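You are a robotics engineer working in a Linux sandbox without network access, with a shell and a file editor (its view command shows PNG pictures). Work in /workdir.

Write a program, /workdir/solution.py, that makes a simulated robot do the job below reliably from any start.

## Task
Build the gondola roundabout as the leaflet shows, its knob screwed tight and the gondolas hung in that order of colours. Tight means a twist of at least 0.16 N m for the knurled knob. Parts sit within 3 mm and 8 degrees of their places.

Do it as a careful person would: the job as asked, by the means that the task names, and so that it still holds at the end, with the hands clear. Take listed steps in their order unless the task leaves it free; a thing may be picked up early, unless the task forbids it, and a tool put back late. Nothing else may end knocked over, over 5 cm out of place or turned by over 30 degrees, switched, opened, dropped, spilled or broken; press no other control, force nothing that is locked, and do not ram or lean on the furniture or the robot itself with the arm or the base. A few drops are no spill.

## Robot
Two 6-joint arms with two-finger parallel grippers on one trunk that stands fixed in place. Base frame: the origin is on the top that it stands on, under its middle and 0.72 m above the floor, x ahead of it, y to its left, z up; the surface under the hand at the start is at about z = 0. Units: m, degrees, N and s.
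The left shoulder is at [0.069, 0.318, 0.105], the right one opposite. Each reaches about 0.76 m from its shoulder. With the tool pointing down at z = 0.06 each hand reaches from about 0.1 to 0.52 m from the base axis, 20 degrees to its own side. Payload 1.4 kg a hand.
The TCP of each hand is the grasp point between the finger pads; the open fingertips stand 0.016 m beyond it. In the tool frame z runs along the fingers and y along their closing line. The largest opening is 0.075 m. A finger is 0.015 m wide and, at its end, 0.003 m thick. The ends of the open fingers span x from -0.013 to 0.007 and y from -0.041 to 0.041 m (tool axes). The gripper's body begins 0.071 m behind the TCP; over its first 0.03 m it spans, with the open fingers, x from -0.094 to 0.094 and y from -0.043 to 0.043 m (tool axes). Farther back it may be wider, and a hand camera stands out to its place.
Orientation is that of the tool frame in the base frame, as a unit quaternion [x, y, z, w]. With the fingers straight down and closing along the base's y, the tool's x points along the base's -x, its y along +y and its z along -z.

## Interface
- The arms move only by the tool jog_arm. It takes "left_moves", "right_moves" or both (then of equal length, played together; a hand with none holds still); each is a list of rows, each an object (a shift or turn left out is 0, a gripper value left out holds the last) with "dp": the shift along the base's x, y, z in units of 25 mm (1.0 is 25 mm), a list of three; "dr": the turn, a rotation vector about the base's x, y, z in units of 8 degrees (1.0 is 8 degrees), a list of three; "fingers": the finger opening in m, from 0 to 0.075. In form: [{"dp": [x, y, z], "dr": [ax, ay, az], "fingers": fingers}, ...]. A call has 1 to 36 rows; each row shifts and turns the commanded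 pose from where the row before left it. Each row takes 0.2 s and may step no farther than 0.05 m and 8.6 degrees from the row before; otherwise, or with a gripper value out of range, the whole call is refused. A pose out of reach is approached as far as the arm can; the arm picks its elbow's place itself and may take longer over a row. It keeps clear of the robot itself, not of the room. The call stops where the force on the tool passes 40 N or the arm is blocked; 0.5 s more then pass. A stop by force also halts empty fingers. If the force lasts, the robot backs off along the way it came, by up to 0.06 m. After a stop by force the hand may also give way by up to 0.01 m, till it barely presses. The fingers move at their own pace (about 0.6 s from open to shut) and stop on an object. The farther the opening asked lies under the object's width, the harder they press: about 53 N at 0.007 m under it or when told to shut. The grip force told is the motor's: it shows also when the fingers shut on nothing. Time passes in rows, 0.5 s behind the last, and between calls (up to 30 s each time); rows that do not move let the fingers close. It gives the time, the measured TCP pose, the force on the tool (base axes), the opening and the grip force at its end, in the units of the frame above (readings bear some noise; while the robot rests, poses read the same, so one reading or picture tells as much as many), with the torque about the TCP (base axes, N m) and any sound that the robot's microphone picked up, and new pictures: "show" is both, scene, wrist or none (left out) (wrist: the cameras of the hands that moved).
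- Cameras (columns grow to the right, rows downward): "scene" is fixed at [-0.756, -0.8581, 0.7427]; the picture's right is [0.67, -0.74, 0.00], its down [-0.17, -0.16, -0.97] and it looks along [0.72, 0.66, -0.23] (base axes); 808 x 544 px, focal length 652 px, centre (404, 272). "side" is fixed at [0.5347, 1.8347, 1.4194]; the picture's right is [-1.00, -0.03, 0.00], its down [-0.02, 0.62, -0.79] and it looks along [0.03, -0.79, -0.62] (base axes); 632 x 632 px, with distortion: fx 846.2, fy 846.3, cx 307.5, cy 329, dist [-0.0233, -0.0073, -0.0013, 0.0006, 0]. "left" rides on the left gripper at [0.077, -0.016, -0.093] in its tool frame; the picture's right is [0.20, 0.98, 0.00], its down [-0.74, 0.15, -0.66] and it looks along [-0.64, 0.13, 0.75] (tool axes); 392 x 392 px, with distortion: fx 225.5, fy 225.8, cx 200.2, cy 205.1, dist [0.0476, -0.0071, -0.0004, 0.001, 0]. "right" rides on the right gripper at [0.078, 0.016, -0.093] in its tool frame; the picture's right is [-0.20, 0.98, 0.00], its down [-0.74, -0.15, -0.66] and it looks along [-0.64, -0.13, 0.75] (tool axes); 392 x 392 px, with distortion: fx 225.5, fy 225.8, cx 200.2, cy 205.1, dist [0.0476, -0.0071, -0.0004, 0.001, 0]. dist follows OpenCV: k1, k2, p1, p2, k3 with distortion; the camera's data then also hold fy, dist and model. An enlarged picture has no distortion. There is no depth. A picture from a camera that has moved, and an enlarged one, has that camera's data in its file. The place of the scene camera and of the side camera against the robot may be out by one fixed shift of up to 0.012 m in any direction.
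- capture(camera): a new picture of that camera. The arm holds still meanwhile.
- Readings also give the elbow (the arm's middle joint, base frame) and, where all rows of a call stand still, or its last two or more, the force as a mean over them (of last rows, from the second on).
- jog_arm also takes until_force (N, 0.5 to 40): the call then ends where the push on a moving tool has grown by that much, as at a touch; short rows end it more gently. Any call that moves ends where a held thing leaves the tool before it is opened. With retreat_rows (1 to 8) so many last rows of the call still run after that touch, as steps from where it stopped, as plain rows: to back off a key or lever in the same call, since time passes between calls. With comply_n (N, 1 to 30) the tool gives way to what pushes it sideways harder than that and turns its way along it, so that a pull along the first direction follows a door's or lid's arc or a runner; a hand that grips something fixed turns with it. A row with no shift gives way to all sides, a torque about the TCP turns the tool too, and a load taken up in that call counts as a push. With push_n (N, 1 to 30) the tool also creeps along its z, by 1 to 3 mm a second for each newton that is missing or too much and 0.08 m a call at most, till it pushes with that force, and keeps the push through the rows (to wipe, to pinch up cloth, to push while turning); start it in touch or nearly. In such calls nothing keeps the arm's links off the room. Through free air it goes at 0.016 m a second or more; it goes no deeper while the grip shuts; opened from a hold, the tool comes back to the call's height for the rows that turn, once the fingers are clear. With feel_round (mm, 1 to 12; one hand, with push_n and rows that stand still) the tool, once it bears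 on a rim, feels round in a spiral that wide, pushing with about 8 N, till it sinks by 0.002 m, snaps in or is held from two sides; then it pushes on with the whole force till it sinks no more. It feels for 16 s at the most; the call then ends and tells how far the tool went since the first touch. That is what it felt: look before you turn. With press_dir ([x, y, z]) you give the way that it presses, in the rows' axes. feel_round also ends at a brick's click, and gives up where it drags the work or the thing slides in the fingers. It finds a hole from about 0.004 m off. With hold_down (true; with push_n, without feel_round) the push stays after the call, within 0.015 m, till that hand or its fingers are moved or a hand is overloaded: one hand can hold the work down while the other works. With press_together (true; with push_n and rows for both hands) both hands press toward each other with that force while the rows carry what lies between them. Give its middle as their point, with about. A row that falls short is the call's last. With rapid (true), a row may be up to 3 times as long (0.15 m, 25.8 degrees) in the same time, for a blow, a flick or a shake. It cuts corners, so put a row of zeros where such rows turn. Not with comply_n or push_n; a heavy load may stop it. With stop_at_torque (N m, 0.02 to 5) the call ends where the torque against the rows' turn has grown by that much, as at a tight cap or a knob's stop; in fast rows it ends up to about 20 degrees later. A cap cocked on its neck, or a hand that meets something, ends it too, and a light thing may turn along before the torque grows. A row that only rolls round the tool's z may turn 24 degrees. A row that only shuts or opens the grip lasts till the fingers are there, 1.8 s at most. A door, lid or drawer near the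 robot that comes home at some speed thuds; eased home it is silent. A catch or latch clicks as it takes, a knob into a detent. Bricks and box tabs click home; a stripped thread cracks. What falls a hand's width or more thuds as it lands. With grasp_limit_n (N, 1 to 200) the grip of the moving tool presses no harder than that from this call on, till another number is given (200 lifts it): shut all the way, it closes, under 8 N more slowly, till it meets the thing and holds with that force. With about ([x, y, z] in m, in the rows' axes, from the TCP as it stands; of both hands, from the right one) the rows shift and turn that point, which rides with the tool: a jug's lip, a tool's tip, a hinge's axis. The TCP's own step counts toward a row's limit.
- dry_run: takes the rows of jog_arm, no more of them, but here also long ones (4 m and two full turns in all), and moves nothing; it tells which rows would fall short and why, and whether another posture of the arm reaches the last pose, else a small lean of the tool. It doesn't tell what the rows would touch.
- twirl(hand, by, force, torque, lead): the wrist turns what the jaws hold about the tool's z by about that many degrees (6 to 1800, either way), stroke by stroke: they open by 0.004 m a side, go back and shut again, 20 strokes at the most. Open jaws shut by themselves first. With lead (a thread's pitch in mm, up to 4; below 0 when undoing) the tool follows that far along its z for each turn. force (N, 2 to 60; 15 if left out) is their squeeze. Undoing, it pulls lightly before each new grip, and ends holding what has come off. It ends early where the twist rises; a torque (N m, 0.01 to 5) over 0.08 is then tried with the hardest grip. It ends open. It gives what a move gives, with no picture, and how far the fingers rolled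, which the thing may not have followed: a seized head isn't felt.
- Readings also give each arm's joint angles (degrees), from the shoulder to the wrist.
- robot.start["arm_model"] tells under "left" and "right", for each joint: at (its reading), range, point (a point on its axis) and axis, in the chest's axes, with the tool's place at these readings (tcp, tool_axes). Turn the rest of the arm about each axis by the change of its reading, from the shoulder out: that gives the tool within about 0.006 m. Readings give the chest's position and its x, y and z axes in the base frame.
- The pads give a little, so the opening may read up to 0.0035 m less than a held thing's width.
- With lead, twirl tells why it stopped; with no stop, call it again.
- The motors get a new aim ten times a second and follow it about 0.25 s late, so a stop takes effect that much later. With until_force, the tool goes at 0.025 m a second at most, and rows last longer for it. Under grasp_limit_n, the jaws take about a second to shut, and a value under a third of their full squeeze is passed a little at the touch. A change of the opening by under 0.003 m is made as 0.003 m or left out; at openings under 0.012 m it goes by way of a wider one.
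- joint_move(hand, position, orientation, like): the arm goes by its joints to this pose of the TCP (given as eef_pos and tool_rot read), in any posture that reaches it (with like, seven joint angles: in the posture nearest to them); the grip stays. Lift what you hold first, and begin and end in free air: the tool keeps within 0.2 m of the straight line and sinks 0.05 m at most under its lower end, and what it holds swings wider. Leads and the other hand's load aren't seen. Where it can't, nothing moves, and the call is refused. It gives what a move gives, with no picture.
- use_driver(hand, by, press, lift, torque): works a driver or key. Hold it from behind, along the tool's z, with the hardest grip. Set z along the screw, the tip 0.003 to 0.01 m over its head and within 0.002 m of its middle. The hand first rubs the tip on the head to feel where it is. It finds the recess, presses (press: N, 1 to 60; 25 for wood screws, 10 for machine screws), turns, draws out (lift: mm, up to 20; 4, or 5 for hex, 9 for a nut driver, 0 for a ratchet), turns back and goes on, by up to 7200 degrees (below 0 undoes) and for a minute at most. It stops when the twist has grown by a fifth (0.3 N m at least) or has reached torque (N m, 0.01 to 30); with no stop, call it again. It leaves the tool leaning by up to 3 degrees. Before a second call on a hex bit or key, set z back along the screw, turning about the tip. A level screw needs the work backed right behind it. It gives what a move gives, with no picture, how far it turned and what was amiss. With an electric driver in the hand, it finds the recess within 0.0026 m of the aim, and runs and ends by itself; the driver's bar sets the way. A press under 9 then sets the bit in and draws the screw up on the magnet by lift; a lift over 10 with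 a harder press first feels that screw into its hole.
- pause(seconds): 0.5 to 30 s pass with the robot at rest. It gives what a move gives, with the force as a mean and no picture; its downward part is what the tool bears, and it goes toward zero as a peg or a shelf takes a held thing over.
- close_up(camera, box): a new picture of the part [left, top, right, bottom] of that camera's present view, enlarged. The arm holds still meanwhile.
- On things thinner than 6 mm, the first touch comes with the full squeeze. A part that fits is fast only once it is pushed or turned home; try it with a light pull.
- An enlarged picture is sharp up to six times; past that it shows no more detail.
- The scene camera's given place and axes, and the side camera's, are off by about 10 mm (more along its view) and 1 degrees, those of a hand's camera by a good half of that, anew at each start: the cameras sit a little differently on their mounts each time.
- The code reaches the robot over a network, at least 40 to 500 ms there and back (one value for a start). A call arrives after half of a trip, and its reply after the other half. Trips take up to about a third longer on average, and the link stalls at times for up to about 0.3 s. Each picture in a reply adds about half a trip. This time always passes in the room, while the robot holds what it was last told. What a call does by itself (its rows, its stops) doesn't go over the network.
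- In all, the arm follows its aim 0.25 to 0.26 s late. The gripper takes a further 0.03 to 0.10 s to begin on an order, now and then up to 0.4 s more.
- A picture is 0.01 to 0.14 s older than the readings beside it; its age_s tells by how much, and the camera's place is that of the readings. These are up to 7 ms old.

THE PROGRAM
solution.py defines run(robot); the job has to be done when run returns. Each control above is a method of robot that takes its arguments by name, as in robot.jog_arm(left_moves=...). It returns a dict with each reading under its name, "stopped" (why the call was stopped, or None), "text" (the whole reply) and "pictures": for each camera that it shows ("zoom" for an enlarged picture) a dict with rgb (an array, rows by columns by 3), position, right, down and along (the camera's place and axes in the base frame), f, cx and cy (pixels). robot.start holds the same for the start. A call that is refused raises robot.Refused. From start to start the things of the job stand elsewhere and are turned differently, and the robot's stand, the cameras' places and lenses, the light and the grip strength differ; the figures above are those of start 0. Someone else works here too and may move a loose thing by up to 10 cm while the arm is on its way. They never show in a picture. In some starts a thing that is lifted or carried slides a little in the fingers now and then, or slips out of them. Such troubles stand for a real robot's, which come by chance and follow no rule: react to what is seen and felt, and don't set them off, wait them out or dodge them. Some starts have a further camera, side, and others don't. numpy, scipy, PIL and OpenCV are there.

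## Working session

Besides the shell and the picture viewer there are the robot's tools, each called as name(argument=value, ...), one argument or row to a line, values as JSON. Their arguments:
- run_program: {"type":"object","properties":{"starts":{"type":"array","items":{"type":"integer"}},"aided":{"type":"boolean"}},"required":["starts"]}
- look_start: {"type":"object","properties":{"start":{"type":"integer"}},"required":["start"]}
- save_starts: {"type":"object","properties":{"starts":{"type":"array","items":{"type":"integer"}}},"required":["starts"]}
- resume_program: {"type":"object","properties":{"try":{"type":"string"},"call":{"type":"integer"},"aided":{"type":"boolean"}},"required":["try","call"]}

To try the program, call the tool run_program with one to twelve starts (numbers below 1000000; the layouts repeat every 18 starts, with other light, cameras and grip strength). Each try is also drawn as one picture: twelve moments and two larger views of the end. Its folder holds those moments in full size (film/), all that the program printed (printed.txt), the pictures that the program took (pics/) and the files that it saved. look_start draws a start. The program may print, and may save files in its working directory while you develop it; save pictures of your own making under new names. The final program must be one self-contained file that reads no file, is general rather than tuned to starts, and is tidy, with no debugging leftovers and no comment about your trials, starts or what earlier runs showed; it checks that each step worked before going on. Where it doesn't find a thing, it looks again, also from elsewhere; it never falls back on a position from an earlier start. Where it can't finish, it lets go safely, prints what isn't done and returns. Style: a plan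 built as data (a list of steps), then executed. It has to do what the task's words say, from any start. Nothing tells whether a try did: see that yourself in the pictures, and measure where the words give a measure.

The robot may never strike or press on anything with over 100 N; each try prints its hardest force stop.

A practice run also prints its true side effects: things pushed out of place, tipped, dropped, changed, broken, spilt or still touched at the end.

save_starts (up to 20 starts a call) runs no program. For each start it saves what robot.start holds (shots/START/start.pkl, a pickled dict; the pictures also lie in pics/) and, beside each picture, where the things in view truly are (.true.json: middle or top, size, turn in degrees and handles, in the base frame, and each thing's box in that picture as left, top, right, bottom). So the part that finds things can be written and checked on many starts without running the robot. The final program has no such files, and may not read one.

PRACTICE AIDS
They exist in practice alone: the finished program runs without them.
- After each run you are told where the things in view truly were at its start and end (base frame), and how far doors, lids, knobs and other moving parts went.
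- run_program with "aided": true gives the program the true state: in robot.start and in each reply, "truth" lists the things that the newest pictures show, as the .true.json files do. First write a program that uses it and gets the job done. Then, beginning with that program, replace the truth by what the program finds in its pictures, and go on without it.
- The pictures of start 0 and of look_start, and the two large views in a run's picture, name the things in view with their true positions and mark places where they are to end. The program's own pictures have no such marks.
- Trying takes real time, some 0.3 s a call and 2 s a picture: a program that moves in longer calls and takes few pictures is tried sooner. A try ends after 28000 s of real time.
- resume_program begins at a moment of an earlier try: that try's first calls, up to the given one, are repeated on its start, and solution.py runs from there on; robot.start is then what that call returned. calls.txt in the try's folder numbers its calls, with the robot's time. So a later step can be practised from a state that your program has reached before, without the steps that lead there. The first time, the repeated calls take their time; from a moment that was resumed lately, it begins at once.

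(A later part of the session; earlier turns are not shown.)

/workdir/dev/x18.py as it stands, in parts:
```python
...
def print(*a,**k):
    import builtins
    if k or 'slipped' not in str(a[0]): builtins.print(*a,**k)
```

run_program(
  starts=[158,159,160,161,162,163,165,174],
)

```text
start 158: the program ran to its end; ended at 6455 s after 2865 calls; force stops 0; side effects: none; picture: runs/046_start158/film.png
truly, at the start (base frame, m): roundabout base middle [0.36, 0.195, 0.098], turned -90.0 degrees; toy fir middle [0.517, 0.523, 0.035], turned 88.0 degrees; toy fir middle [0.376, 0.664, 0.014], turned 53.0 degrees; red slalom flag middle [0.465, 0.414, 0.041], turned -90.0 degrees; blue slalom flag middle [0.465, 0.346, 0.041], turned -90.0 degrees; station house middle [0.295, 0.57, 0.024], turned 87.0 degrees; station roof middle [0.28, 0.44, 0.02], turned -90.0 degrees; long mast sleeve middle [0.299, 0.362, 0.027], turned 29.0 degrees; short mast sleeve middle [0.167, -0.202, 0.012], turned -165.0 degrees; bearing ring middle [0.22, -0.364, 0.009], turned -130.0 degrees; lift wheel middle [0.41, -0.29, 0.021], turned -90.0 degrees; red gondola middle [0.375, 0.415, 0.046], turned -90.0 degrees; yellow gondola middle [0.332, -0.133, 0.046], turned -72.0 degrees; blue gondola middle [0.435, 0.575, 0.046], turned -163.0 degrees; green gondola middle [0.328, 0.052, 0.046], turned -3.0 degrees; orange gondola middle [0.359, 0.504, 0.046], turned 95.0 degrees
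truly, at the end (base frame, m): roundabout base middle [0.357, 0.197, 0.098], turned -88.0 degrees; toy fir middle [0.432, 0.279, 0.054], turned 85.0 degrees; toy fir middle [0.438, 0.122, 0.054], turned -128.0 degrees; red slalom flag middle [0.277, 0.273, 0.051], turned -89.0 degrees; blue slalom flag middle [0.282, 0.116, 0.051], turned -90.0 degrees; station house middle [0.357, 0.198, 0.046], turned 22.0 degrees; station roof middle [0.357, 0.197, 0.072], turned -136.0 degrees; long mast sleeve middle [0.358, 0.198, 0.101], turned 3.0 degrees; short mast sleeve middle [0.357, 0.197, 0.131], turned -87.0 degrees; bearing ring middle [0.357, 0.198, 0.147], turned -89.0 degrees; lift wheel middle [0.358, 0.197, 0.164], turned -31.0 degrees; red gondola middle [0.293, 0.236, 0.137], turned -130.0 degrees; yellow gondola middle [0.29, 0.16, 0.137], turned 72.0 degrees; blue gondola middle [0.355, 0.121, 0.137], turned 163.0 degrees; green gondola middle [0.425, 0.156, 0.137], turned -11.0 degrees; orange gondola middle [0.425, 0.234, 0.137], turned 80.0 degrees
Plug(name='blue flag', socket='near right'): the blue flag and its place are not both to be seen
Plug(name='blue flag', socket='near right'): the blue flag and its place are not both to be seen
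Plug(name='blue flag', socket='near right'): the blue flag and its place are not both to be seen
Plug(name='blue flag', socket='near right'): the blue flag and its place are not both to be seen
Plug(name='fir 2', socket='far right'): the fir 2 is not where it should be
SlideOnMast(name='ring', height=133, yaw=0): the ring is not where it should be
Hang(name='green gondola', fork=5): the green gondola does not go into its fork
The roundabout is built.

start 159: the program ran to its end; ended at 3444 s after 1840 calls; force stops 0; side effects: none; picture: runs/046_start159/film.png
truly, at the start (base frame, m): roundabout base middle [0.26, 0.145, 0.098], turned -90.0 degrees; toy fir middle [0.287, 0.453, 0.044], turned 168.0 degrees; toy fir middle [0.416, 0.359, 0.035], turned -139.0 degrees; red slalom flag middle [0.365, 0.364, 0.041], turned -90.0 degrees; blue slalom flag middle [0.365, 0.296, 0.041], turned -90.0 degrees; station house middle [0.153, 0.53, 0.024], turned 10.0 degrees; station roof middle [0.18, 0.39, 0.02], turned -90.0 degrees; long mast sleeve middle [0.213, 0.289, 0.027], turned -97.0 degrees; short mast sleeve middle [0.203, -0.191, 0.021], turned 110.0 degrees; bearing ring middle [0.146, -0.294, 0.014], turned 82.0 degrees; lift wheel middle [0.31, -0.34, 0.021], turned -90.0 degrees; red gondola middle [0.275, 0.365, 0.046], turned -90.0 degrees; yellow gondola middle [0.255, -0.18, 0.046], turned -90.0 degrees; blue gondola middle [0.364, 0.532, 0.046], turned 148.0 degrees; green gondola middle [0.192, -0.126, 0.046], turned -84.0 degrees; orange gondola middle [0.488, 0.3, 0.017], turned -84.0 degrees
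truly, at the end (base frame, m): roundabout base middle [0.26, 0.145, 0.098], turned -90.0 degrees; toy fir middle [0.338, 0.223, 0.054], turned 127.0 degrees; toy fir middle [0.338, 0.066, 0.054], turned 177.0 degrees; red slalom flag middle [0.182, 0.223, 0.051], turned -91.0 degrees; blue slalom flag middle [0.181, 0.067, 0.051], turned -90.0 degrees; station roof middle [0.26, 0.144, 0.072], turned -103.0 degrees; long mast sleeve middle [0.26, 0.144, 0.101], turned -82.0 degrees; short mast sleeve middle [0.26, 0.144, 0.131], turned 145.0 degrees; bearing ring middle [0.26, 0.144, 0.147], turned 73.0 degrees; lift wheel middle [0.261, 0.145, 0.164], turned 134.0 degrees; red gondola middle [0.206, 0.199, 0.137], turned -154.0 degrees; yellow gondola middle [0.188, 0.126, 0.137], turned -49.0 degrees; blue gondola middle [0.239, 0.072, 0.137], turned 169.0 degrees; green gondola middle [0.313, 0.09, 0.137], turned -49.0 degrees; orange gondola middle [0.333, 0.162, 0.137], turned -37.0 degrees; purple gondola middle [0.28, 0.217, 0.137], turned -81.0 degrees
StartOnThread(name='knob', height=174.5, yaw=0): the knob and its place are not both to be seen
The roundabout is built.

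start 160: the program ran to its end; ended at 2616 s after 1054 calls; force stops 0; side effects: none; picture: runs/046_start160/film.png
truly, at the start (base frame, m): roundabout base middle [0.31, 0.345, 0.098], turned -90.0 degrees; toy fir middle [0.448, 0.741, 0.035], turned 63.0 degrees; toy fir middle [0.469, 0.507, 0.035], turned -101.0 degrees; red slalom flag middle [0.415, 0.564, 0.041], turned -90.0 degrees; blue slalom flag middle [0.415, 0.496, 0.041], turned -90.0 degrees; station house middle [0.23, 0.748, 0.021], turned 41.0 degrees; station roof middle [0.23, 0.59, 0.02], turned -90.0 degrees; long mast sleeve middle [0.013, 0.541, 0.018], turned 123.0 degrees; short mast sleeve middle [0.145, -0.187, 0.012], turned 41.0 degrees; bearing ring middle [0.112, 0.0, 0.005], turned 6.0 degrees; lift wheel middle [0.295, -0.234, 0.021], turned 170.0 degrees; red gondola middle [0.459, 0.617, 0.046], turned 101.0 degrees; yellow gondola middle [0.305, 0.02, 0.046], turned -90.0 degrees; blue gondola middle [0.344, 0.698, 0.046], turned 170.0 degrees; green gondola middle [0.28, 0.071, 0.046], turned -84.0 degrees; orange gondola middle [0.358, 0.636, 0.046], turned 70.0 degrees
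truly, at the end (base frame, m): roundabout base middle [0.31, 0.345, 0.098], turned -90.0 degrees; toy fir middle [0.388, 0.267, 0.054], turned 18.0 degrees; toy fir middle [0.389, 0.423, 0.054], turned -102.0 degrees; red slalom flag middle [0.232, 0.423, 0.051], turned -90.0 degrees; blue slalom flag middle [0.233, 0.267, 0.051], turned -89.0 degrees; station house middle [0.31, 0.345, 0.046], turned -41.0 degrees; station roof middle [0.23, 0.59, 0.02], turned -90.0 degrees; long mast sleeve middle [0.013, 0.541, 0.018], turned 123.0 degrees; short mast sleeve middle [0.145, -0.187, 0.012], turned 41.0 degrees; bearing ring middle [0.112, 0.0, 0.005], turned 6.0 degrees; lift wheel middle [0.295, -0.234, 0.021], turned 170.0 degrees; red gondola middle [0.459, 0.617, 0.046], turned 101.0 degrees; yellow gondola middle [0.305, 0.02, 0.046], turned -90.0 degrees; blue gondola middle [0.344, 0.698, 0.046], turned 170.0 degrees; green gondola middle [0.28, 0.071, 0.046], turned -85.0 degrees; orange gondola middle [0.358, 0.636, 0.046], turned 69.0 degrees
SlideOnMast(name='house', height=21, yaw=0): the house could not be gripped where it was
SlideOnMast(name='house', height=21, yaw=0): the house could not be gripped where it was
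SlideOnMast(name='house', height=21, yaw=0): the house could not be gripped where it was
SlideOnMast(name='house', height=21, yaw=0): the house could not be gripped where it was
SlideOnMast(name='house', height=21, yaw=0): the house could not be gripped where it was
SlideOnMast(name='house', height=21, yaw=0): the house could not be gripped where it was
Giving up: SlideOnMast(name='house', height=21, yaw=0) failed 7 times
Not done: SlideOnMast(name='house', height=21, yaw=0)
Not done: SlideOnMast(name='roof', height=51, yaw=0)
Not done: SlideOnMast(name='long sleeve', height=73, yaw=0)
Not done: SlideOnMast(name='short sleeve', height=109, yaw=0)
Not done: SlideOnMast(name='ring', height=133, yaw=0)
Not done: SlideOnMast(name='wheel', height=142, yaw=-90)
Not done: StartOnThread(name='knob', height=174.5, yaw=0)
Not done: Tighten(name='knob', height=167.5, twist=0.16)
Not done: Hang(name='blue gondola', fork=0)
Not done: Hang(name='yellow gondola', fork=1)
Not done: Hang(name='red gondola', fork=2)
Not done: Hang(name='purple gondola', fork=3)
Not done: Hang(name='orange gondola', fork=4)
Not done: Hang(name='green gondola', fork=5)

start 161: the program ran to its end; ended at 3485 s after 1797 calls; force stops 0; side effects: none; picture: runs/046_start161/film.png
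truly, at the start (base frame, m): roundabout base middle [0.31, 0.345, 0.098], turned -90.0 degrees; toy fir middle [0.407, 0.647, 0.044], turned -71.0 degrees; toy fir middle [0.331, 0.499, 0.044], turned -4.0 degrees; red slalom flag middle [0.415, 0.564, 0.041], turned -90.0 degrees; blue slalom flag middle [0.415, 0.496, 0.041], turned -90.0 degrees; station house middle [0.169, 0.696, 0.021], turned 57.0 degrees; station roof middle [0.261, 0.632, 0.02], turned -166.0 degrees; long mast sleeve middle [0.241, 0.486, 0.027], turned 168.0 degrees; short mast sleeve middle [0.214, -0.227, 0.021], turned -136.0 degrees; bearing ring middle [0.018, -0.081, 0.005], turned 6.0 degrees; lift wheel middle [0.363, -0.227, 0.021], turned 83.0 degrees; red gondola middle [0.325, 0.565, 0.046], turned -90.0 degrees; yellow gondola middle [0.255, 0.04, 0.046], turned -125.0 degrees; blue gondola middle [0.536, 0.561, 0.017], turned 89.0 degrees; green gondola middle [0.22, 0.138, 0.046], turned -26.0 degrees; orange gondola middle [0.378, 0.545, 0.046], turned 176.0 degrees
truly, at the end (base frame, m): roundabout base middle [0.309, 0.345, 0.098], turned -90.0 degrees; toy fir middle [0.387, 0.266, 0.054], turned -145.0 degrees; toy fir middle [0.388, 0.422, 0.054], turned -49.0 degrees; red slalom flag middle [0.232, 0.424, 0.051], turned -90.0 degrees; blue slalom flag middle [0.231, 0.268, 0.051], turned -92.0 degrees; station house middle [0.309, 0.345, 0.046], turned -85.0 degrees; station roof middle [0.31, 0.345, 0.072], turned 155.0 degrees; long mast sleeve middle [0.309, 0.345, 0.101], turned 67.0 degrees; short mast sleeve middle [0.309, 0.344, 0.131], turned -59.0 degrees; bearing ring middle [0.309, 0.345, 0.147], turned 118.0 degrees; lift wheel middle [0.31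, 0.345, 0.164], turned 146.0 degrees; red gondola middle [0.246, 0.386, 0.137], turned -156.0 degrees; yellow gondola middle [0.241, 0.31, 0.137], turned -77.0 degrees; blue gondola middle [0.304, 0.269, 0.137], turned 97.0 degrees; green gondola middle [0.374, 0.304, 0.137], turned -16.0 degrees; orange gondola middle [0.379, 0.378, 0.137], turned -177.0 degrees
The roundabout is built.

start 162: the program ran to its end; ended at 6829 s after 2973 calls; force stops 1, the hardest at 52 N; side effects: none; picture: runs/046_start162/film.png
truly, at the start (base frame, m): roundabout base middle [0.31, 0.345, 0.098], turned -90.0 degrees; toy fir middle [0.444, 0.721, 0.044], turned 26.0 degrees; toy fir middle [0.377, 0.502, 0.044], turned -14.0 degrees; red slalom flag middle [0.415, 0.564, 0.041], turned -90.0 degrees; blue slalom flag middle [0.415, 0.496, 0.041], turned -90.0 degrees; station house middle [0.256, 0.725, 0.024], turned 24.0 degrees; station roof middle [0.23, 0.59, 0.02], turned -90.0 degrees; long mast sleeve middle [0.245, 0.532, 0.027], turned -157.0 degrees; short mast sleeve middle [0.216, -0.194, 0.021], turned 81.0 degrees; bearing ring middle [0.236, -0.018, 0.014], turned 102.0 degrees; lift wheel middle [0.353, -0.212, 0.021], turned 88.0 degrees; red gondola middle [0.454, 0.623, 0.046], turned 91.0 degrees; yellow gondola middle [0.288, 0.048, 0.046], turned -111.0 degrees; blue gondola middle [0.342, 0.653, 0.046], turned -29.0 degrees; green gondola middle [0.283, 0.206, 0.046], turned 71.0 degrees; orange gondola middle [0.311, 0.584, 0.046], turned 113.0 degrees
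truly, at the end (base frame, m): roundabout base middle [0.309, 0.342, 0.098], turned -89.0 degrees; toy fir middle [0.389, 0.266, 0.054], turned -12.0 degrees; toy fir middle [0.385, 0.423, 0.054], turned 20.0 degrees; red slalom flag middle [0.229, 0.419, 0.051], turned -90.0 degrees; blue slalom flag middle [0.233, 0.262, 0.051], turned -89.0 degrees; station house middle [0.308, 0.342, 0.046], turned -24.0 degrees; station roof middle [0.309, 0.342, 0.072], turned -121.0 degrees; long mast sleeve middle [0.309, 0.342, 0.101], turned 167.0 degrees; short mast sleeve middle [0.309, 0.342, 0.131], turned -156.0 degrees; bearing ring middle [0.309, 0.342, 0.147], turned -83.0 degrees; lift wheel middle [0.309, 0.342, 0.164], turned 73.0 degrees; red gondola middle [0.258, 0.397, 0.136], turned 29.0 degrees; yellow gondola middle [0.238, 0.324, 0.136], turned -59.0 degrees; blue gondola middle [0.289, 0.27, 0.137], turned -42.0 degrees; green gondola middle [0.363, 0.287, 0.137], turned 45.0 degrees; orange gondola middle [0.383, 0.359, 0.137], turned 83.0 degrees
SlideOnMast(name='short sleeve', height=109, yaw=0): the short sleeve is not where it should be
SlideOnMast(name='wheel', height=142, yaw=-90): the wheel and its place are not both to be seen
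SlideOnMast(name='wheel', height=142, yaw=-90): the wheel is not in its place
SlideOnMast(name='wheel', height=142, yaw=-90): the left arm was stopped: stopped in row 7 (left hand): the force on the tool passed its limit at 52 N (the readings are from after the stop); the commanded pose is now the measured one
Plug(name='red flag', socket='near left'): the red flag could not be lined up
The roundabout is built.

start 163: the program ran to its end; ended at 1993 s after 898 calls; force stops 0; side effects: none; picture: runs/046_start163/film.png
truly, at the start (base frame, m): roundabout base middle [0.26, 0.195, 0.098], turned -90.0 degrees; toy fir middle [0.403, 0.565, 0.044], turned 150.0 degrees; toy fir middle [0.403, 0.482, 0.044], turned -42.0 degrees; red slalom flag middle [0.365, 0.414, 0.041], turned -90.0 degrees; blue slalom flag middle [0.365, 0.346, 0.041], turned -90.0 degrees; station house middle [0.124, 0.555, 0.023], turned -109.0 degrees; station roof middle [0.18, 0.44, 0.02], turned -90.0 degrees; long mast sleeve middle [0.207, 0.337, 0.027], turned -117.0 degrees; short mast sleeve middle [0.192, -0.201, 0.021], turned -66.0 degrees; bearing ring middle [0.151, -0.172, 0.014], turned -78.0 degrees; lift wheel middle [0.285, -0.324, 0.021], turned -93.0 degrees; red gondola middle [0.321, 0.359, 0.046], turned -91.0 degrees; yellow gondola middle [0.253, -0.145, 0.046], turned 25.0 degrees; blue gondola middle [0.258, 0.583, 0.046], turned 151.0 degrees; green gondola middle [0.325, -0.135, 0.046], turned 48.0 degrees; orange gondola middle [0.481, 0.346, 0.017], turned -90.0 degrees
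truly, at the end (base frame, m): roundabout base middle [0.26, 0.195, 0.098], turned -90.0 degrees; toy fir middle [0.337, 0.117, 0.054], turned 104.0 degrees; toy fir middle [0.338, 0.273, 0.054], turned -63.0 degrees; red slalom flag middle [0.183, 0.273, 0.051], turned 89.0 degrees; blue slalom flag middle [0.182, 0.117, 0.051], turned -91.0 degrees; station house middle [0.26, 0.195, 0.046], turned 60.0 degrees; station roof middle [0.18, 0.44, 0.02], turned -90.0 degrees; long mast sleeve middle [0.207, 0.337, 0.027], turned -117.0 degrees; short mast sleeve middle [0.192, -0.201, 0.021], turned -66.0 degrees; bearing ring middle [0.151, -0.172, 0.014], turned -78.0 degrees; lift wheel middle [0.285, -0.324, 0.021], turned -93.0 degrees; red gondola middle [0.321, 0.359, 0.046], turned -91.0 degrees; yellow gondola middle [0.253, -0.145, 0.046], turned 25.0 degrees; blue gondola middle [0.258, 0.583, 0.046], turned 151.0 degrees; green gondola middle [0.325, -0.135, 0.046], turned 48.0 degrees; orange gondola middle [0.481, 0.346, 0.017], turned -90.0 degrees
SlideOnMast(name='house', height=21, yaw=0): the house is not where it should be
SlideOnMast(name='house', height=21, yaw=0): the house could not be gripped where it was
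SlideOnMast(name='house', height=21, yaw=0): the house could not be gripped where it was
SlideOnMast(name='house', height=21, yaw=0): the house could not be gripped where it was
SlideOnMast(name='house', height=21, yaw=0): the house could not be gripped where it was
SlideOnMast(name='house', height=21, yaw=0): the house could not be gripped where it was
Giving up: SlideOnMast(name='house', height=21, yaw=0) failed 7 times
Not done: SlideOnMast(name='house', height=21, yaw=0)
Not done: SlideOnMast(name='roof', height=51, yaw=0)
Not done: SlideOnMast(name='long sleeve', height=73, yaw=0)
Not done: SlideOnMast(name='short sleeve', height=109, yaw=0)
Not done: SlideOnMast(name='ring', height=133, yaw=0)
Not done: SlideOnMast(name='wheel', height=142, yaw=-90)
Not done: StartOnThread(name='knob', height=174.5, yaw=0)
Not done: Tighten(name='knob', height=167.5, twist=0.16)
Not done: Hang(name='blue gondola', fork=0)
Not done: Hang(name='yellow gondola', fork=1)
Not done: Hang(name='red gondola', fork=2)
Not done: Hang(name='purple gondola', fork=3)
Not done: Hang(name='orange gondola', fork=4)
Not done: Hang(name='green gondola', fork=5)

start 165: the program ran to its end; ended at 2045 s after 918 calls; force stops 0; side effects: none; picture: runs/046_start165/film.png
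truly, at the start (base frame, m): roundabout base middle [0.26, 0.195, 0.098], turned -90.0 degrees; toy fir middle [0.42, 0.526, 0.035], turned 129.0 degrees; toy fir middle [0.33, 0.568, 0.044], turned 83.0 degrees; red slalom flag middle [0.365, 0.414, 0.041], turned -90.0 degrees; blue slalom flag middle [0.365, 0.346, 0.041], turned -90.0 degrees; station house middle [0.179, 0.554, 0.024], turned 147.0 degrees; station roof middle [0.18, 0.44, 0.02], turned -90.0 degrees; long mast sleeve middle [0.192, 0.378, 0.027], turned 113.0 degrees; short mast sleeve middle [0.2, -0.215, 0.021], turned 64.0 degrees; bearing ring middle [0.144, -0.184, 0.014], turned -103.0 degrees; lift wheel middle [0.31, -0.29, 0.021], turned -90.0 degrees; red gondola middle [0.325, 0.42, 0.046], turned -4.0 degrees; yellow gondola middle [0.059, -0.108, 0.037], turned 59.0 degrees; blue gondola middle [0.265, 0.57, 0.046], turned -117.0 degrees; green gondola middle [0.27, -0.131, 0.046], turned -23.0 degrees; orange gondola middle [0.315, 0.476, 0.046], turned -14.0 degrees
truly, at the end (base frame, m): roundabout base middle [0.26, 0.195, 0.098], turned -90.0 degrees; toy fir middle [0.338, 0.118, 0.054], turned 37.0 degrees; toy fir middle [0.338, 0.272, 0.054], turned 48.0 degrees; red slalom flag middle [0.182, 0.273, 0.051], turned 91.0 degrees; blue slalom flag middle [0.182, 0.117, 0.051], turned -91.0 degrees; station house middle [0.26, 0.195, 0.046], turned 63.0 degrees; station roof middle [0.18, 0.44, 0.02], turned -90.0 degrees; long mast sleeve middle [0.192, 0.378, 0.027], turned 113.0 degrees; short mast sleeve middle [0.2, -0.215, 0.021], turned 64.0 degrees; bearing ring middle [0.144, -0.184, 0.014], turned -103.0 degrees; lift wheel middle [0.31, -0.29, 0.021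], turned -90.0 degrees; red gondola middle [0.325, 0.42, 0.046], turned -4.0 degrees; yellow gondola middle [0.059, -0.108, 0.037], turned 59.0 degrees; blue gondola middle [0.265, 0.57, 0.046], turned -117.0 degrees; green gondola middle [0.27, -0.131, 0.046], turned -23.0 degrees; orange gondola middle [0.315, 0.476, 0.046], turned -14.0 degrees
SlideOnMast(name='house', height=21, yaw=0): the house is not where it should be
SlideOnMast(name='house', height=21, yaw=0): the house could not be gripped where it was
SlideOnMast(name='house', height=21, yaw=0): the house could not be gripped where it was
SlideOnMast(name='house', height=21, yaw=0): the house could not be gripped where it was
SlideOnMast(name='house', height=21, yaw=0): the house could not be gripped where it was
SlideOnMast(name='house', height=21, yaw=0): the house is not where it should be
Giving up: SlideOnMast(name='house', height=21, yaw=0) failed 7 times
Not done: SlideOnMast(name='house', height=21, yaw=0)
Not done: SlideOnMast(name='roof', height=51, yaw=0)
Not done: SlideOnMast(name='long sleeve', height=73, yaw=0)
Not done: SlideOnMast(name='short sleeve', height=109, yaw=0)
Not done: SlideOnMast(name='ring', height=133, yaw=0)
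Not done: SlideOnMast(name='wheel', height=142, yaw=-90)
Not done: StartOnThread(name='knob', height=174.5, yaw=0)
Not done: Tighten(name='knob', height=167.5, twist=0.16)
Not done: Hang(name='blue gondola', fork=0)
Not done: Hang(name='yellow gondola', fork=1)
Not done: Hang(name='red gondola', fork=2)
Not done: Hang(name='purple gondola', fork=3)
Not done: Hang(name='orange gondola', fork=4)
Not done: Hang(name='green gondola', fork=5)

start 174: the program ran to its end; ended at 1876 s after 800 calls; force stops 0; side effects: none; picture: runs/046_start174/film.png
truly, at the start (base frame, m): roundabout base middle [0.31, 0.145, 0.098], turned -90.0 degrees; toy fir middle [0.444, 0.513, 0.044], turned -42.0 degrees; toy fir middle [0.457, 0.295, 0.044], turned 53.0 degrees; red slalom flag middle [0.415, 0.364, 0.041], turned -90.0 degrees; blue slalom flag middle [0.415, 0.296, 0.041], turned -90.0 degrees; station house middle [0.202, 0.514, 0.024], turned 62.0 degrees; station roof middle [0.23, 0.39, 0.02], turned -90.0 degrees; long mast sleeve middle [0.23, 0.305, 0.027], turned -90.0 degrees; short mast sleeve middle [0.226, -0.288, 0.021], turned 174.0 degrees; bearing ring middle [0.255, -0.221, 0.014], turned 171.0 degrees; lift wheel middle [0.277, -0.434, 0.021], turned -137.0 degrees; red gondola middle [0.315, 0.313, 0.046], turned 24.0 degrees; yellow gondola middle [0.305, -0.18, 0.046], turned -90.0 degrees; blue gondola middle [0.338, 0.491, 0.046], turned 42.0 degrees; green gondola middle [0.282, -0.131, 0.046], turned 89.0 degrees; orange gondola middle [0.308, 0.43, 0.046], turned 111.0 degrees
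truly, at the end (base frame, m): roundabout base middle [0.31, 0.145, 0.098], turned -90.0 degrees; toy fir middle [0.387, 0.067, 0.054], turned -102.0 degrees; toy fir middle [0.388, 0.223, 0.054], turned 29.0 degrees; red slalom flag middle [0.232, 0.222, 0.051], turned -91.0 degrees; blue slalom flag middle [0.232, 0.067, 0.051], turned -92.0 degrees; station house middle [0.31, 0.144, 0.046], turned -29.0 degrees; station roof middle [0.23, 0.39, 0.02], turned -90.0 degrees; long mast sleeve middle [0.23, 0.305, 0.027], turned -90.0 degrees; short mast sleeve middle [0.226, -0.288, 0.021], turned 174.0 degrees; bearing ring middle [0.255, -0.221, 0.014], turned 171.0 degrees; lift wheel middle [0.277, -0.434, 0.021], turned -137.0 degrees; red gondola middle [0.315, 0.313, 0.046], turned 24.0 degrees; yellow gondola middle [0.305, -0.18, 0.046], turned -90.0 degrees; blue gondola middle [0.338, 0.491, 0.046], turned 41.0 degrees; green gondola middle [0.282, -0.131, 0.046], turned 89.0 degrees; orange gondola middle [0.308, 0.43, 0.046], turned 110.0 degrees
SlideOnMast(name='house', height=21, yaw=0): the house could not be gripped where it was
SlideOnMast(name='house', height=21, yaw=0): the house could not be gripped where it was
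SlideOnMast(name='house', height=21, yaw=0): the house could not be gripped where it was
SlideOnMast(name='house', height=21, yaw=0): the house could not be gripped where it was
SlideOnMast(name='house', height=21, yaw=0): the house could not be gripped where it was
SlideOnMast(name='house', height=21, yaw=0): the house could not be gripped where it was
Giving up: SlideOnMast(name='house', height=21, yaw=0) failed 7 times
Not done: SlideOnMast(name='house', height=21, yaw=0)
Not done: SlideOnMast(name='roof', height=51, yaw=0)
Not done: SlideOnMast(name='long sleeve', height=73, yaw=0)
Not done: SlideOnMast(name='short sleeve', height=109, yaw=0)
Not done: SlideOnMast(name='ring', height=133, yaw=0)
Not done: SlideOnMast(name='wheel', height=142, yaw=-90)
Not done: StartOnThread(name='knob', height=174.5, yaw=0)
Not done: Tighten(name='knob', height=167.5, twist=0.16)
Not done: Hang(name='blue gondola', fork=0)
Not done: Hang(name='yellow gondola', fork=1)
Not done: Hang(name='red gondola', fork=2)
Not done: Hang(name='purple gondola', fork=3)
Not done: Hang(name='orange gondola', fork=4)
Not done: Hang(name='green gondola', fork=5)
```

```bash
cd /workdir; for s in 160 163 165 174; do echo == $s; grep -a -A400 "DROP house" runs/046_start$s/log.txt | grep -a "DROP\|found\|doubt\|examine\|TROUBLE\|stock house\|stock base\|carry\|sight" | cut -c1-200 | head -14; done
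```

```text
== 160
[628 t1528 c256] DROP house [-0.001  0.001  0.182]
[630 t1532 c256] DROP opening 0.0 0.051
[633 t1535 c256] TROUBLE the house slipped out of the left hand
[699 t1700 c262] stock base 0.682 [-0.22, 0.51, -0.18] mm [0.02, 0.05, 0.41] deg
[699 t1700 c264] doubt short sleeve 0.446 [ 0.131 -0.185  0.012]
[709 t1722 c268] examine [ 0.131 -0.185  0.012] (0.67, np.float64(1.0), array([ 0.13 , -0.185,  0.013])) (0.57, np.float64(179.0), array([ 0.13 , -0.185,  0.013]))
[709 t1722 c268] found short sleeve (0.67, array([ 0.13 , -0.185,  0.001]), np.float64(1.0))
[709 t1722 c273] found house (0.61, array([0.512, 0.43 , 0.001]), np.float64(0.0))
[709 t1722 c274] doubt ring 0.432 [0.095 0.001 0.005]
[721 t1757 c279] examine [0.095 0.001 0.005] (0.65, np.float64(0.0), array([0.096, 0.001, 0.004])) (0.54, np.float64(178.0), array([0.096, 0.001, 0.005]))
[721 t1757 c279] found ring (0.65, array([ 0.096,  0.001, -0.   ]), np.float64(0.0))
[721 t1757 c279] carry house left grip 0 tilt -150 cost inf inf (array([0.293, 0.35 , 0.151]), array([ 0.006, -0.001,  1.   ]))
[721 t1757 c279] carry house left grip 0 tilt -150 cost inf inf (array([0.293, 0.35 , 0.151]), array([ 0.006, -0.001,  1.   ]))
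[721 t1757 c279] carry house left grip 0 tilt -150 cost inf inf (array([0.293, 0.35 , 0.151]), array([ 0.006, -0.001,  1.   ]))
== 163
[320 t634 c41] DROP house [-0.001  0.     0.172]
[322 t637 c41] DROP opening 0.0 0.051
[325 t640 c41] TROUBLE the house slipped out of the left hand
[393 t784 c45] stock base 0.702 [-0.2, -0.39, -0.16] mm [-0.2, -0.01, -0.14] deg
[393 t784 c51] doubt house 0.442 [ 0.479 -0.082  0.016]
[404 t813 c54] examine [ 0.479 -0.082  0.016] (0.4, np.float64(0.0), array([ 0.477, -0.083,  0.015])) (0.35, np.float64(97.0), array([ 0.475, -0.085,  0.029]))
[404 t813 c54] found house (0.4, array([ 0.478, -0.083,  0.   ]), np.float64(0.0))
[404 t813 c54] carry house left grip 0 tilt -150 cost inf inf (array([0.258, 0.196, 0.15 ]), array([0.004, 0.003, 1.   ]))
[404 t813 c55] carry house left grip 0 tilt -150 cost inf inf (array([0.258, 0.196, 0.15 ]), array([0.004, 0.003, 1.   ]))
[404 t813 c55] carry house left grip 0 tilt -150 cost inf inf (array([0.258, 0.196, 0.15 ]), array([0.004, 0.003, 1.   ]))
[404 t813 c55] carry house right grip 0 tilt 48 cost 14.364 7.46 (array([0.26 , 0.01 , 0.009]), array([0., 0., 1.]))
[409 t827 c56] sight house 0.229 0.23 0.997 0.463 [1.03, -0.47, 0.56] mm [0.02, -0.06, 0.0] deg
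[409 t827 c56] TROUBLE the house is not where it should be
[474 t966 c61] stock base 0.704 [0.14, 0.12, -0.28] mm [-0.15, -0.02, 0.05] deg
== 165
[387 t768 c60] DROP house [-0.001  0.001  0.173]
[389 t771 c60] DROP opening 0.0 0.051
[392 t774 c60] TROUBLE the house slipped out of the left hand
[455 t902 c63] stock base 0.607 [0.76, -1.07, -0.3] mm [-0.08, -0.09, -0.7] deg
[455 t902 c69] doubt house 0.504 [ 0.48  -0.089  0.015]
[467 t933 c73] examine [ 0.48  -0.089  0.015] (0.4, np.float64(0.0), array([ 0.486, -0.087,  0.015])) None
[467 t933 c73] found house (0.4, array([ 0.486, -0.087, -0.   ]), np.float64(0.0))
[467 t933 c73] carry house left grip 0 tilt -150 cost inf inf (array([0.267, 0.192, 0.151]), array([0.001, 0.002, 1.   ]))
[467 t933 c73] carry house left grip 0 tilt -150 cost inf inf (array([0.267, 0.192, 0.151]), array([0.001, 0.002, 1.   ]))
[467 t933 c74] carry house left grip 0 tilt -150 cost inf inf (array([0.267, 0.192, 0.151]), array([0.001, 0.002, 1.   ]))
[467 t933 c74] carry house left grip 0 tilt 48 cost 9.621 8.633 (array([0.267, 0.192, 0.151]), array([0.001, 0.002, 1.   ]))
[475 t956 c74] sight house 0.014 0.014 1.0 0.29 [0.05, 0.01, 0.02] mm [-0.0, 0.02, -0.0] deg
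[475 t956 c74] TROUBLE the house is not where it should be
[544 t1111 c78] stock base 0.547 [-1.66, -0.2, -0.19] mm [-0.1, 0.11, 0.1] deg
== 174
[327 t644 c47] DROP house [-0.    -0.     0.183]
[329 t647 c47] DROP opening 0.0 0.049
[332 t650 c47] TROUBLE the house slipped out of the left hand
[398 t819 c50] stock base 0.597 [0.11, -0.98, -0.02] mm [0.01, 0.02, -0.1] deg
[398 t819 c56] doubt house 0.467 [ 0.533 -0.141  0.023]
[409 t850 c60] examine [ 0.533 -0.141  0.023] (0.4, np.float64(85.0), array([ 0.538, -0.132,  0.027])) (0.38, np.float64(102.0), array([ 0.54 , -0.128,  0.025]))
[409 t850 c60] found house (0.4, array([ 0.543, -0.146,  0.026]), np.float64(85.0))
[409 t850 c60] carry house left grip 0 tilt -150 cost inf inf (array([0.314, 0.146, 0.151]), array([ 0.005, -0.001,  1.   ]))
[409 t850 c61] carry house left grip 0 tilt -150 cost inf inf (array([0.314, 0.146, 0.151]), array([ 0.005, -0.001,  1.   ]))
[409 t850 c61] carry house left grip 0 tilt -150 cost inf inf (array([0.314, 0.146, 0.151]), array([ 0.005, -0.001,  1.   ]))
[409 t850 c61] carry house left grip 0 tilt -150 cost inf inf (array([0.314, 0.146, 0.151]), array([ 0.005, -0.001,  1.   ]))
[409 t850 c61] carry house left grip 0 tilt -150 cost inf inf (array([0.314, 0.146, 0.151]), array([ 0.005, -0.001,  1.   ]))
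[409 t850 c69] TROUBLE the house could not be gripped where it was
[473 t1014 c73] stock base 0.609 [-0.37, 0.39, 0.2] mm [-0.08, -0.06, 0.03] deg
```

```bash
cd /workdir; sed -n '/^def cells_of\|^def colour_votes\|^TABLE_GRID/,$p' src/f_finding.py | head -190; cat src/g_room.py | sed -n '/^class Room/,$p'
```

```text
TABLE_GRID = np.stack(np.meshgrid(np.arange(-0.2, 0.75, CELL), np.arange(-0.7, 0.95, CELL), 0.0,
                                  indexing="ij"), -1)[:, :, 0]


def colour_at(views, colour, points):
    """How far the pictures agree that these points have a colour."""
    total, count = np.zeros(points.shape[:-1]), np.full(points.shape[:-1], 0.3)
    for view in views:
        distance = norm(points - view.pose[:3, 3])
        near = (distance < 0.65) & (view.depth(points) > 0.6 * distance)
        if near.any():
            pixels = view.project(points[near])
            shown = view.shows(pixels)
            total[near] += shown * sample(colour_map(view, colour).astype(np.float32) / 100 + NEUTRAL, pixels)
            count[near] += shown
    return total / count


def blobs(heat, radius, count):
    """The places of the strongest spots of about this radius in a map over TABLE_GRID; NaN is unknown."""
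    known = np.isfinite(heat).astype(float)
    inner, outer = (cv2.GaussianBlur(np.nan_to_num(heat), (0, 0), size) / (cv2.GaussianBlur(known, (0, 0), size) + 0.1)
                    for size in (0.6 * radius / CELL, 1.5 * radius / CELL))
    spots = (inner - 0.9 * outer) * known
    peaks = (spots == ndimage.maximum_filter(spots, int(2 * radius / CELL) | 1)) & (spots > max(0.02, 0.3 * spots.max()))
    return TABLE_GRID[peaks][np.argsort(-spots[peaks])[:count]]


def level_shifts(radius, step):
    steps = np.arange(-radius, radius + step / 2, step)
    shifts = np.array(list(itertools.product(steps, steps, [0.0])))
    return shifts[norm(shifts) <= radius]


def best_slide(views, shape, poses, shifts, others=(), blur=0):
    """Of these poses, each moved by each of the shifts, the one that matches best: its score and itself."""
    scores = np.mean([[slide(view, shape, pose, shifts, others, blur) for pose in poses] for view in views], 0)
    which, where = np.unravel_index(scores.argmax(), scores.shape)
    return scores.max(), shift(shifts[where]) @ poses[which]


def slide_across(view, shape, poses, reach, others=()):
    """For each pose, the best match with a picture when it is shifted across the line of sight, and that shift."""
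    shifts = level_shifts(reach, reach / 16) @ view.pose[:3, :3].T
    blur = int(np.clip(0.8 * MM * view.scale(apply(poses[0], shape.middle)), 1, 4))
    scores = np.array([slide(view, shape, pose, shifts, others, blur) for pose in poses]) * (1 - 0.15 * norm(shifts) / reach)
    return scores.max(1), shifts[scores.argmax(1)]


def best_views(views, centre, radius, count):
    """The pictures that show most of this ball, and show it largest."""
    rim = centre + np.r_[np.eye(3), -np.eye(3), np.zeros((1, 3))] * radius
    worth = [((view.shows(view.project(rim)) & (view.depth(rim) > 0.03)).mean() - 0.5) * view.focal[0]
             / norm(centre - view.pose[:3, 3]) for view in views]
    return [views[k] for k in np.argsort(worth)[::-1][:count] if worth[k] > 0]


def fit_alone(view, shape, poses, others=()):
    """Fits a large shape in one picture whose camera may be some degrees off."""
    eye, pose = view.pose[:3, 3], poses[0]
    for degrees in (10, 3):
        ray = apply(pose, shape.middle) - eye
        reach = math.radians(degrees) * norm(ray)
        slid = best_slide([view], shape, poses, level_shifts(reach, reach / 24) @ view.pose[:3, :3].T, others, blur=3)[1]
        by = slid[:3, 3] - pose[:3, 3]
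        swivel = pose_of(eye, np.degrees(np.cross(unit(ray), unit(ray + by)))) @ shift(-eye)
        found = fit([view], shape, swivel @ shift(-by) @ slid, (0.02, 0.02, 0.02, 2, 2, 4), others, tolerance=6 * MM, rounds=7)
        pose = found.pose
        poses = pose @ turn(2, [-3, 0, 3])
        if found.edges > 0.7:
            break
    return found


def locate_base(views):
    shape, level = KINDS["base"].shape, TRAY_TOP * MM

    def ring_colours(view, pose):
        rim = heading(np.arange(0, 360, 45)) * 8.5
        return sum(sample(colour_map(view, colour).astype(np.float32), view.project(
            apply(pose, (rim + (x * SOCKET_OFFSET, y * SOCKET_OFFSET, PLATE_TOP)) * MM))).mean()
            for x, y, colour in SOCKETS.values())

    best = []
    for place in blobs(colour_at(views, "white", TABLE_GRID + UP * (level + PLATE_TOP * MM)), 0.1, 4) + UP * level:
        fits = [fit_alone(view, shape, upright(place, np.arange(-45, 45, 6)))
                for view in best_views(views, place, 0.07, 3)]
        best = max(best, fits, key=lambda group: sum(f.score for f in group))
    if not best or max(f.score for f in best) < 0.5:
        raise Trouble("the base was not found")
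    clearest = max(best, key=lambda f: f.score * f.shown)
    pose = max(clearest.pose @ turn(2, np.arange(0, 360, 90)), key=lambda p: ring_colours(clearest.found[0].view, p))
    return upright([*np.median([f.pose[:2, 3] for f in best if f.score > 0.5], 0), level], bearing(pose[:3, 0]))


def sight_base(views, base):
    """The base's edges in each of the pictures that show it well."""
    fits = [fit_alone(view, base.kind.shape, base.pose @ turn(2, np.arange(-8, 9, 4)))
            for view in best_views(views, base.pose[:3, 3], 0.05, len(views))]
    return [(base, f.found[0]) for f in fits if f.score > 0.5 and f.shown > 0.35]


def locate_fingers(kin, views):
    """Finds where the camera sits on the tool, from the open fingers that all its pictures show."""
    faces = []
    for rings in (finger_rings(side, WIDE)[:3] for side in (-1, 1)):
        faces += [Face(rings[0], "dark")] + [Face(np.array([low[k - 1], low[k], high[k], high[k - 1]]), "dark")
                                             for high, low in zip(rings, rings[1:]) for k in range(4)]
    shape, view = Shape(faces, 360), copy.copy(views[0])
    shape.painted[:] = False
    view.rgb, view.pose = np.mean([v.rgb for v in views], 0).astype(np.uint8), kin.told_mount
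    view.clear = np.ones_like(view.clear)
    shifts = level_shifts(20 * MM, 0.5 * MM) @ view.pose[:3, :3].T
    poses = [shift(view.pose[:3, 2] * depth * MM) for depth in range(-20, 21, 2)]
    pose = best_slide([view], shape, poses, shifts, blur=1)[1]
    for _ in range(2):
        found = fit([view], shape, pose, (0.01, 0.01, 0.01, 0.4, 0.4, 0.4), prior=np.eye(4), tolerance=0.8 * MM)
        pose = found.pose
    debug("fingers", kin.side, found.score, difference(np.eye(4), pose))  # dev
    if found.edges < 0.4:
        raise Trouble(f"the {kin.side} camera does not show its fingers")
    kin.camera_in_tool = inverse(pose) @ kin.told_mount
    kin.unshift()


def locate_tray(views, base):
    """Finds the tray on which the base stands."""
    shape, others = KINDS["tray"].shape, [(base.kind.shape, base.pose)]
    pose = upright(base.pose[:3, 3])
    return fit(views, shape, pose, (0.02, 0.02, 0.1 * MM, 0.01, 0.01, 1), others, tolerance=6 * MM, count=900).pose


def locate_leaflet(views, tray, others):
    """Finds the leaflet, which stands somewhere along the tray's far side."""
    shape = KINDS["leaflet"].shape
    poses = tray.pose @ shift(np.array([(TRAY_X[1] + 46, y, -TRAY_TOP) for y in range(-330, 330, 20)]) * MM)
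    pose = best_slide(views, shape, poses, level_shifts(12 * MM, 2 * MM), others, blur=1)[1]
    found = fit(views, shape, pose, (4 * MM, 0.01, 0.5 * MM, 0.05, 0.05, 1), others, tolerance=3 * MM, count=400)
    debug("leaflet", found.edges, found.colour, dmm(tray.pose, found.pose), dmm(pose, found.pose))  # dev
    if found.edges < 0.3:
        raise Trouble("the leaflet was not found")
    return found.pose


STANDING = (0.02, 0.02, 1.5 * MM, 1, 1, 20)
LYING = (0.02, 0.02, 3 * MM, 8, 8, 20)
TUMBLED = (0.02, 0.02, 0.02, 15, 15, 20)


def resting_poses(kind, place, levels, manner):
    """The poses in which a part may rest with its colour over this place."""
    if manner == "standing":
        poses = turn(2, np.arange(0, kind.shape.period or 1, min(30, 600 / kind.radius)))
    elif manner == "lying" and kind.lying:
        poses = raised(turn(2, np.arange(0, 360, 18)) @ turn(1, kind.lying[0]), kind.lying[1] * MM)
    elif manner == "leaning" and len(levels) > 1 and not kind.shape.period:
        poses, levels = turn(2, np.arange(0, 360, 45)) @ turn(1, min(450 / kind.radius, 25)), [0.7 * max(levels)]
    else:
        return []
    poses = np.concatenate([raised(poses, level) for level in levels])
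    return shift((place - apply(poses, kind.spot)) * LEVEL) @ poses


def guesses(room, kind, views, cells):
    """Yields fits of a kind of part at likely places among these cells, the cheaply found ones first."""
    others, floor = room.shapes(), TABLE_GRID[cells] + np.outer(room.level(TABLE_GRID[cells]), UP)

    def heat_at(height):
        heat = np.full(cells.shape, np.nan)
        heat[cells] = colour_at(views, kind.colour, floor + UP * height)
        return heat

    def fits(places, manner, reach, view_count):
        slid = []
        for place in places:
            levels = np.unique(room.level(place + heading(np.arange(0, 360, 45)) * min(kind.radius, 30) * MM))
            poses = resting_poses(kind, place, levels, manner)
            near = best_views(views, place + kind.spot, 0.7 * kind.shape.reach, 5)
            if len(poses) and len(near) > 1:
                slid.append((*best_slide(near[:view_count], kind.shape, poses, level_shifts(reach, 1.2 * MM), others, 1), near))
        for _, pose, near in sorted(slid, key=lambda entry: -entry[0])[:3]:
            yield fit(near, kind.shape, pose, STANDING if manner == "standing" else LYING, others, tolerance=2 * MM, count=150)

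    radius, heat = min(kind.radius, 60) * MM, heat_at(kind.spot[2])
    yield from fits(blobs(heat, radius, 5), "standing", 0.016 + radius / 4, 4)
    yield from fits(blobs(heat_at(min(radius, 0.02)), radius, 3), "lying", 0.016, 3)
    yield from fits(blobs(heat, radius, 5), "leaning", 0.016, 3)
    step = max(7, round(kind.radius * MM / CELL))
    tiles = TABLE_GRID[::step, ::step][ndimage.maximum_filter(np.nan_to_num(heat), step)[::step, ::step] > 0.4]
    swept = list(fits(tiles, "standing", 0.75 * step * CELL, 2))
class Room:
    """What is known of the table and of the things on it."""

    def __init__(self, names):
        self.things = {name: Thing(name, KINDS[name.rstrip(" 12")]) for name in ("tray", "leaflet", "base", *names)}
        self.tray, self.leaflet, self.base, *self.parts = self.things.values()
        self.kins = []
        self.unseen = UNSEEN_FURNITURE

    @property
    def fixtures(self):
        feet = [solid.at(kin.stand @ shift(kin.foot * LEVEL)) for kin in self.kins for solid in FOOT]
        furniture = [] if self.leaflet.pose is None else self.leaflet.solids + [solid.at(self.tray.pose) for solid in FURNITURE]
        return TRUNK + feet + furniture

    def standing(self, ignore=()):
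        return [thing for thing in self.things.values() if thing.pose is not None and thing not in ignore]

    def shapes(self, ignore=()):
        """The shapes that may hide something from a camera, with their poses."""
        return [(thing.kind.shape, thing.pose) for thing in self.standing(ignore)]

    def obstacles(self, ignore=()):
        """Groups of solids: all that stands on the table or round it."""
        return [[solid] for solid in self.fixtures] + [thing.solids for thing in self.standing([self.leaflet, *ignore])]

    def floor(self):
        """Groups of solids: what loose parts rest on."""
        slabs = (box(TRAY_X, TRAY_Y, (-TRAY_TOP, 0)), self.tray.pose), (PLATE, self.base.pose)
        return [[TABLE]] + [[slab.at(pose)] for slab, pose in slabs if pose is not None]

    def level(self, points):
        """The height of the base's plate, the tray or the bare table under these points."""
        x, y, _ = np.moveaxis(apply(inverse(self.tray.pose), points), -1, 0) / MM
        on_tray = (x > TRAY_X[0]) & (x < TRAY_X[1]) & (y > TRAY_Y[0]) & (y < TRAY_Y[1])
        on_plate = np.abs(apply(inverse(self.base.pose), points)[..., :2]).max(-1) < self.base.kind.radius * MM
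        return (TRAY_TOP * on_tray + PLATE_TOP * on_plate) * MM

    def move(self, thing, pose):
        """Notes a thing's new pose; what it carries goes along."""
        for rider in self.parts:
            if rider.on is thing:
                self.move(rider, pose @ inverse(thing.pose) @ rider.pose)
        thing.pose = pose

    def vacant(self, points):
        """Where nothing is known to stand."""
        return gaps_to(self.obstacles(), np.insert(points, 3, 0.0, -1)) > 3 * MM

    def has_space(self, kind, pose):
        """Tells whether a part can be at this pose. What has play may have been pushed aside by it."""
        body = placed(pose, np.r_[kind.balls, [[*kind.spot, 7 * MM]]])
        gaps = [gaps_to([thing.solids], body) + thing.kind.play * MM * (body[:, 3] == 0) for thing in self.standing()]
        return np.min(gaps) > -4 * MM and (body[:, 2] - self.level(body[:, :3])).min() > -7 * MM
```

```bash
cd /workdir; cat > dev/t80.py <<'E'
import glob,re,collections,numpy as np
T=collections.defaultdict(list);Fa=collections.defaultdict(list)
for d in sorted(glob.glob('/workdir/runs/04[0-6]_start*')):
    try:L=[l for l in open(d+'/log.txt',errors='ignore') if 'regain' not in l and 'NOTE' not in l and 'TRUTH' not in l]
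    except: continue
    for i,l in enumerate(L[:-1]):
        m=re.search(r'\] inspect ([a-z ]+?)(?: \d)? (-?\d\.\d+) (-?\d\.\d+)',l)
        if m:
            k=m[1].split()[-1] if 'sleeve' not in m[1] else m[1]
            (T if '  off' in L[i+1] else Fa)[k].append((float(m[2]),d[-12:],l[1:5]))
for k in T:
    t=sorted(T[k]);print(k,len(t),'seen',np.percentile([x[0] for x in t],[0,2,10,50]).round(2),t[:2],'| not',sorted(round(x[0],2) for x in Fa[k])[::-1][:14])
E
python dev/t80.py; grep -n "^LIKELY\|^UNSEEN" src/*.py; sed -n '/^    swept = /,$p' src/f_finding.py
```

```text
flag 321 seen [0.37 0.41 0.53 0.63] [(0.37, '/040_start71', '201 '), (0.389, '042_start128', '1312')] | not [0.56, 0.56, 0.03, 0.03, 0.03]
fir 299 seen [0.28 0.32 0.37 0.42] [(0.277, '046_start158', '2739'), (0.283, '041_start115', '643 ')] | not [0.26, 0.22, 0.2, 0.19, 0.18, 0.05, 0.05, 0.03]
house 51 seen [0.44 0.49 0.53 0.59] [(0.439, '/040_start70', '398 '), (0.487, '/040_start71', '475 ')] | not [0.05, 0.05, 0.04]
roof 48 seen [0.51 0.59 0.7  0.77] [(0.51, '/040_start57', '435 '), (0.6, '045_start150', '452 ')] | not [0.07, 0.06, 0.06, 0.05, 0.04, 0.04, 0.04, 0.04, 0.03]
long sleeve 48 seen [0.65 0.69 0.73 0.82] [(0.649, '044_start144', '999 '), (0.697, '042_start122', '464 ')] | not []
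short sleeve 47 seen [0.52 0.53 0.61 0.68] [(0.523, '042_start128', '484 '), (0.534, '/040_start57', '516 ')] | not []
ring 46 seen [0.47 0.51 0.53 0.63] [(0.47, '/040_start70', '553 '), (0.518, '045_start156', '511 ')] | not []
wheel 48 seen [0.26 0.27 0.52 0.6 ] [(0.261, '044_start144', '1615'), (0.273, '044_start144', '1633')] | not [0.18, 0.18, 0.17, 0.09, 0.06, 0.05, 0.05, 0.05, 0.04, 0.04, 0.04, 0.04, 0.04, 0.04]
knob 102 seen [0.32 0.43 0.54 0.64] [(0.316, '044_start144', '1910'), (0.408, '044_start144', '1864')] | not []
gondola 438 seen [0.44 0.55 0.65 0.75] [(0.437, '/040_start57', '1587'), (0.439, '046_start162', '2771')] | not [0.15, 0.14, 0.14, 0.1, 0.08, 0.08, 0.08, 0.07, 0.07, 0.05, 0.05]
src/d_parts.py:22:LIKELY = 0.27    # as a rule, the least score of a fit that is believed
src/g_room.py:16:UNSEEN_PARTS = [box((-900, 900), (-1500, 1500), (0, 95))]
src/g_room.py:17:UNSEEN_FURNITURE = UNSEEN_PARTS + [box((near, 900), (-1500, 1500), (0, top))
    swept = list(fits(tiles, "standing", 0.75 * step * CELL, 2))
    yield from swept
    yield from fits([found.pose[:3, 3] * LEVEL for found in swept], "leaning", 0.016, 3)


def locate_part(room, kind, views, cells):
    """The best fit of a kind of part on the free ones among these cells of TABLE_GRID, or None."""
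    best = None
    spots = TABLE_GRID + np.multiply.outer(room.level(TABLE_GRID).clip(TRAY_TOP * MM), UP) + kind.spot
    for found in guesses(room, kind, views, cells & room.vacant(spots)):
        if found.score > (best.score if best else 0.5 * LIKELY) and room.has_space(kind, found.pose):
            best = found
            if best.score > kind.sure:
                break
    return best


def fit_tumbled(room, kind, views, place):
    """The best fit of a part that may have any attitude, with its colour about at this place; or None."""
    shape, others, near = kind.shape, room.shapes(), best_views(views, place, 0.7 * kind.shape.reach, 5)
    if len(near) < 2:
        return None
    tilts = np.degrees(np.arccos(np.linspace(1, 0.5 if shape.reach > 0.06 else -1, 130)))
    spins = np.arange(0, shape.period or 1, min(45, 700 / kind.radius))
    attitudes = (turn(2, 137.5 * np.arange(len(tilts))) @ turn(1, tilts) @ turn(2, spins[:, None])).reshape(-1, 4, 4)
    shifts = np.concatenate([level_shifts(0.018, 2 * MM) + UP * up for up in np.arange(-16, 17, 2) * MM])
    slid = [best_slide(near[:3], shape, [pose], shifts, others, 2) for pose in shift(place) @ attitudes @ shift(-kind.spot)]
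    fits = [fit(near, shape, pose, TUMBLED, others, tolerance=3 * MM, count=150, rounds=7)
            for _, pose in sorted(slid, key=lambda entry: -entry[0])[:12]]
    return max((found for found in fits if room.has_space(kind, found.pose)), key=lambda found: found.score, default=None)


def locate_tumbled(room, kind, views, cells):
    """As locate_part, for a part that may lean against other things or lie on them."""
    best, blanked = None, [copy.copy(view) for view in views]
    alike = [solid for thing in room.standing() if thing.kind.colour == kind.colour for solid in thing.solids]
    alike += [drum(11, PLATE_TOP, PLATE_TOP, (x * SOCKET_OFFSET, y * SOCKET_OFFSET)).at(room.base.pose)
              for x, y, colour in SOCKETS.values() if colour == kind.colour]
    for view in blanked:
        view.clear = view.clear.copy()
        view.hide([solid.corners for solid in alike], 2)
    for height in (0.02, 0.045, 0.07, 0.095, 0.17):
        spots = TABLE_GRID + UP * height
        heat = np.where(cells & room.vacant(spots), colour_at(blanked, kind.colour, spots), np.nan)
        for place in blobs(heat, min(kind.radius, 60) * MM, 2):
            found = fit_tumbled(room, kind, views, place + UP * height)
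            if found and found.score > (best.score if best else 0.5 * LIKELY):
                best = found
        if best and best.score > kind.sure:
            break
    return best
```

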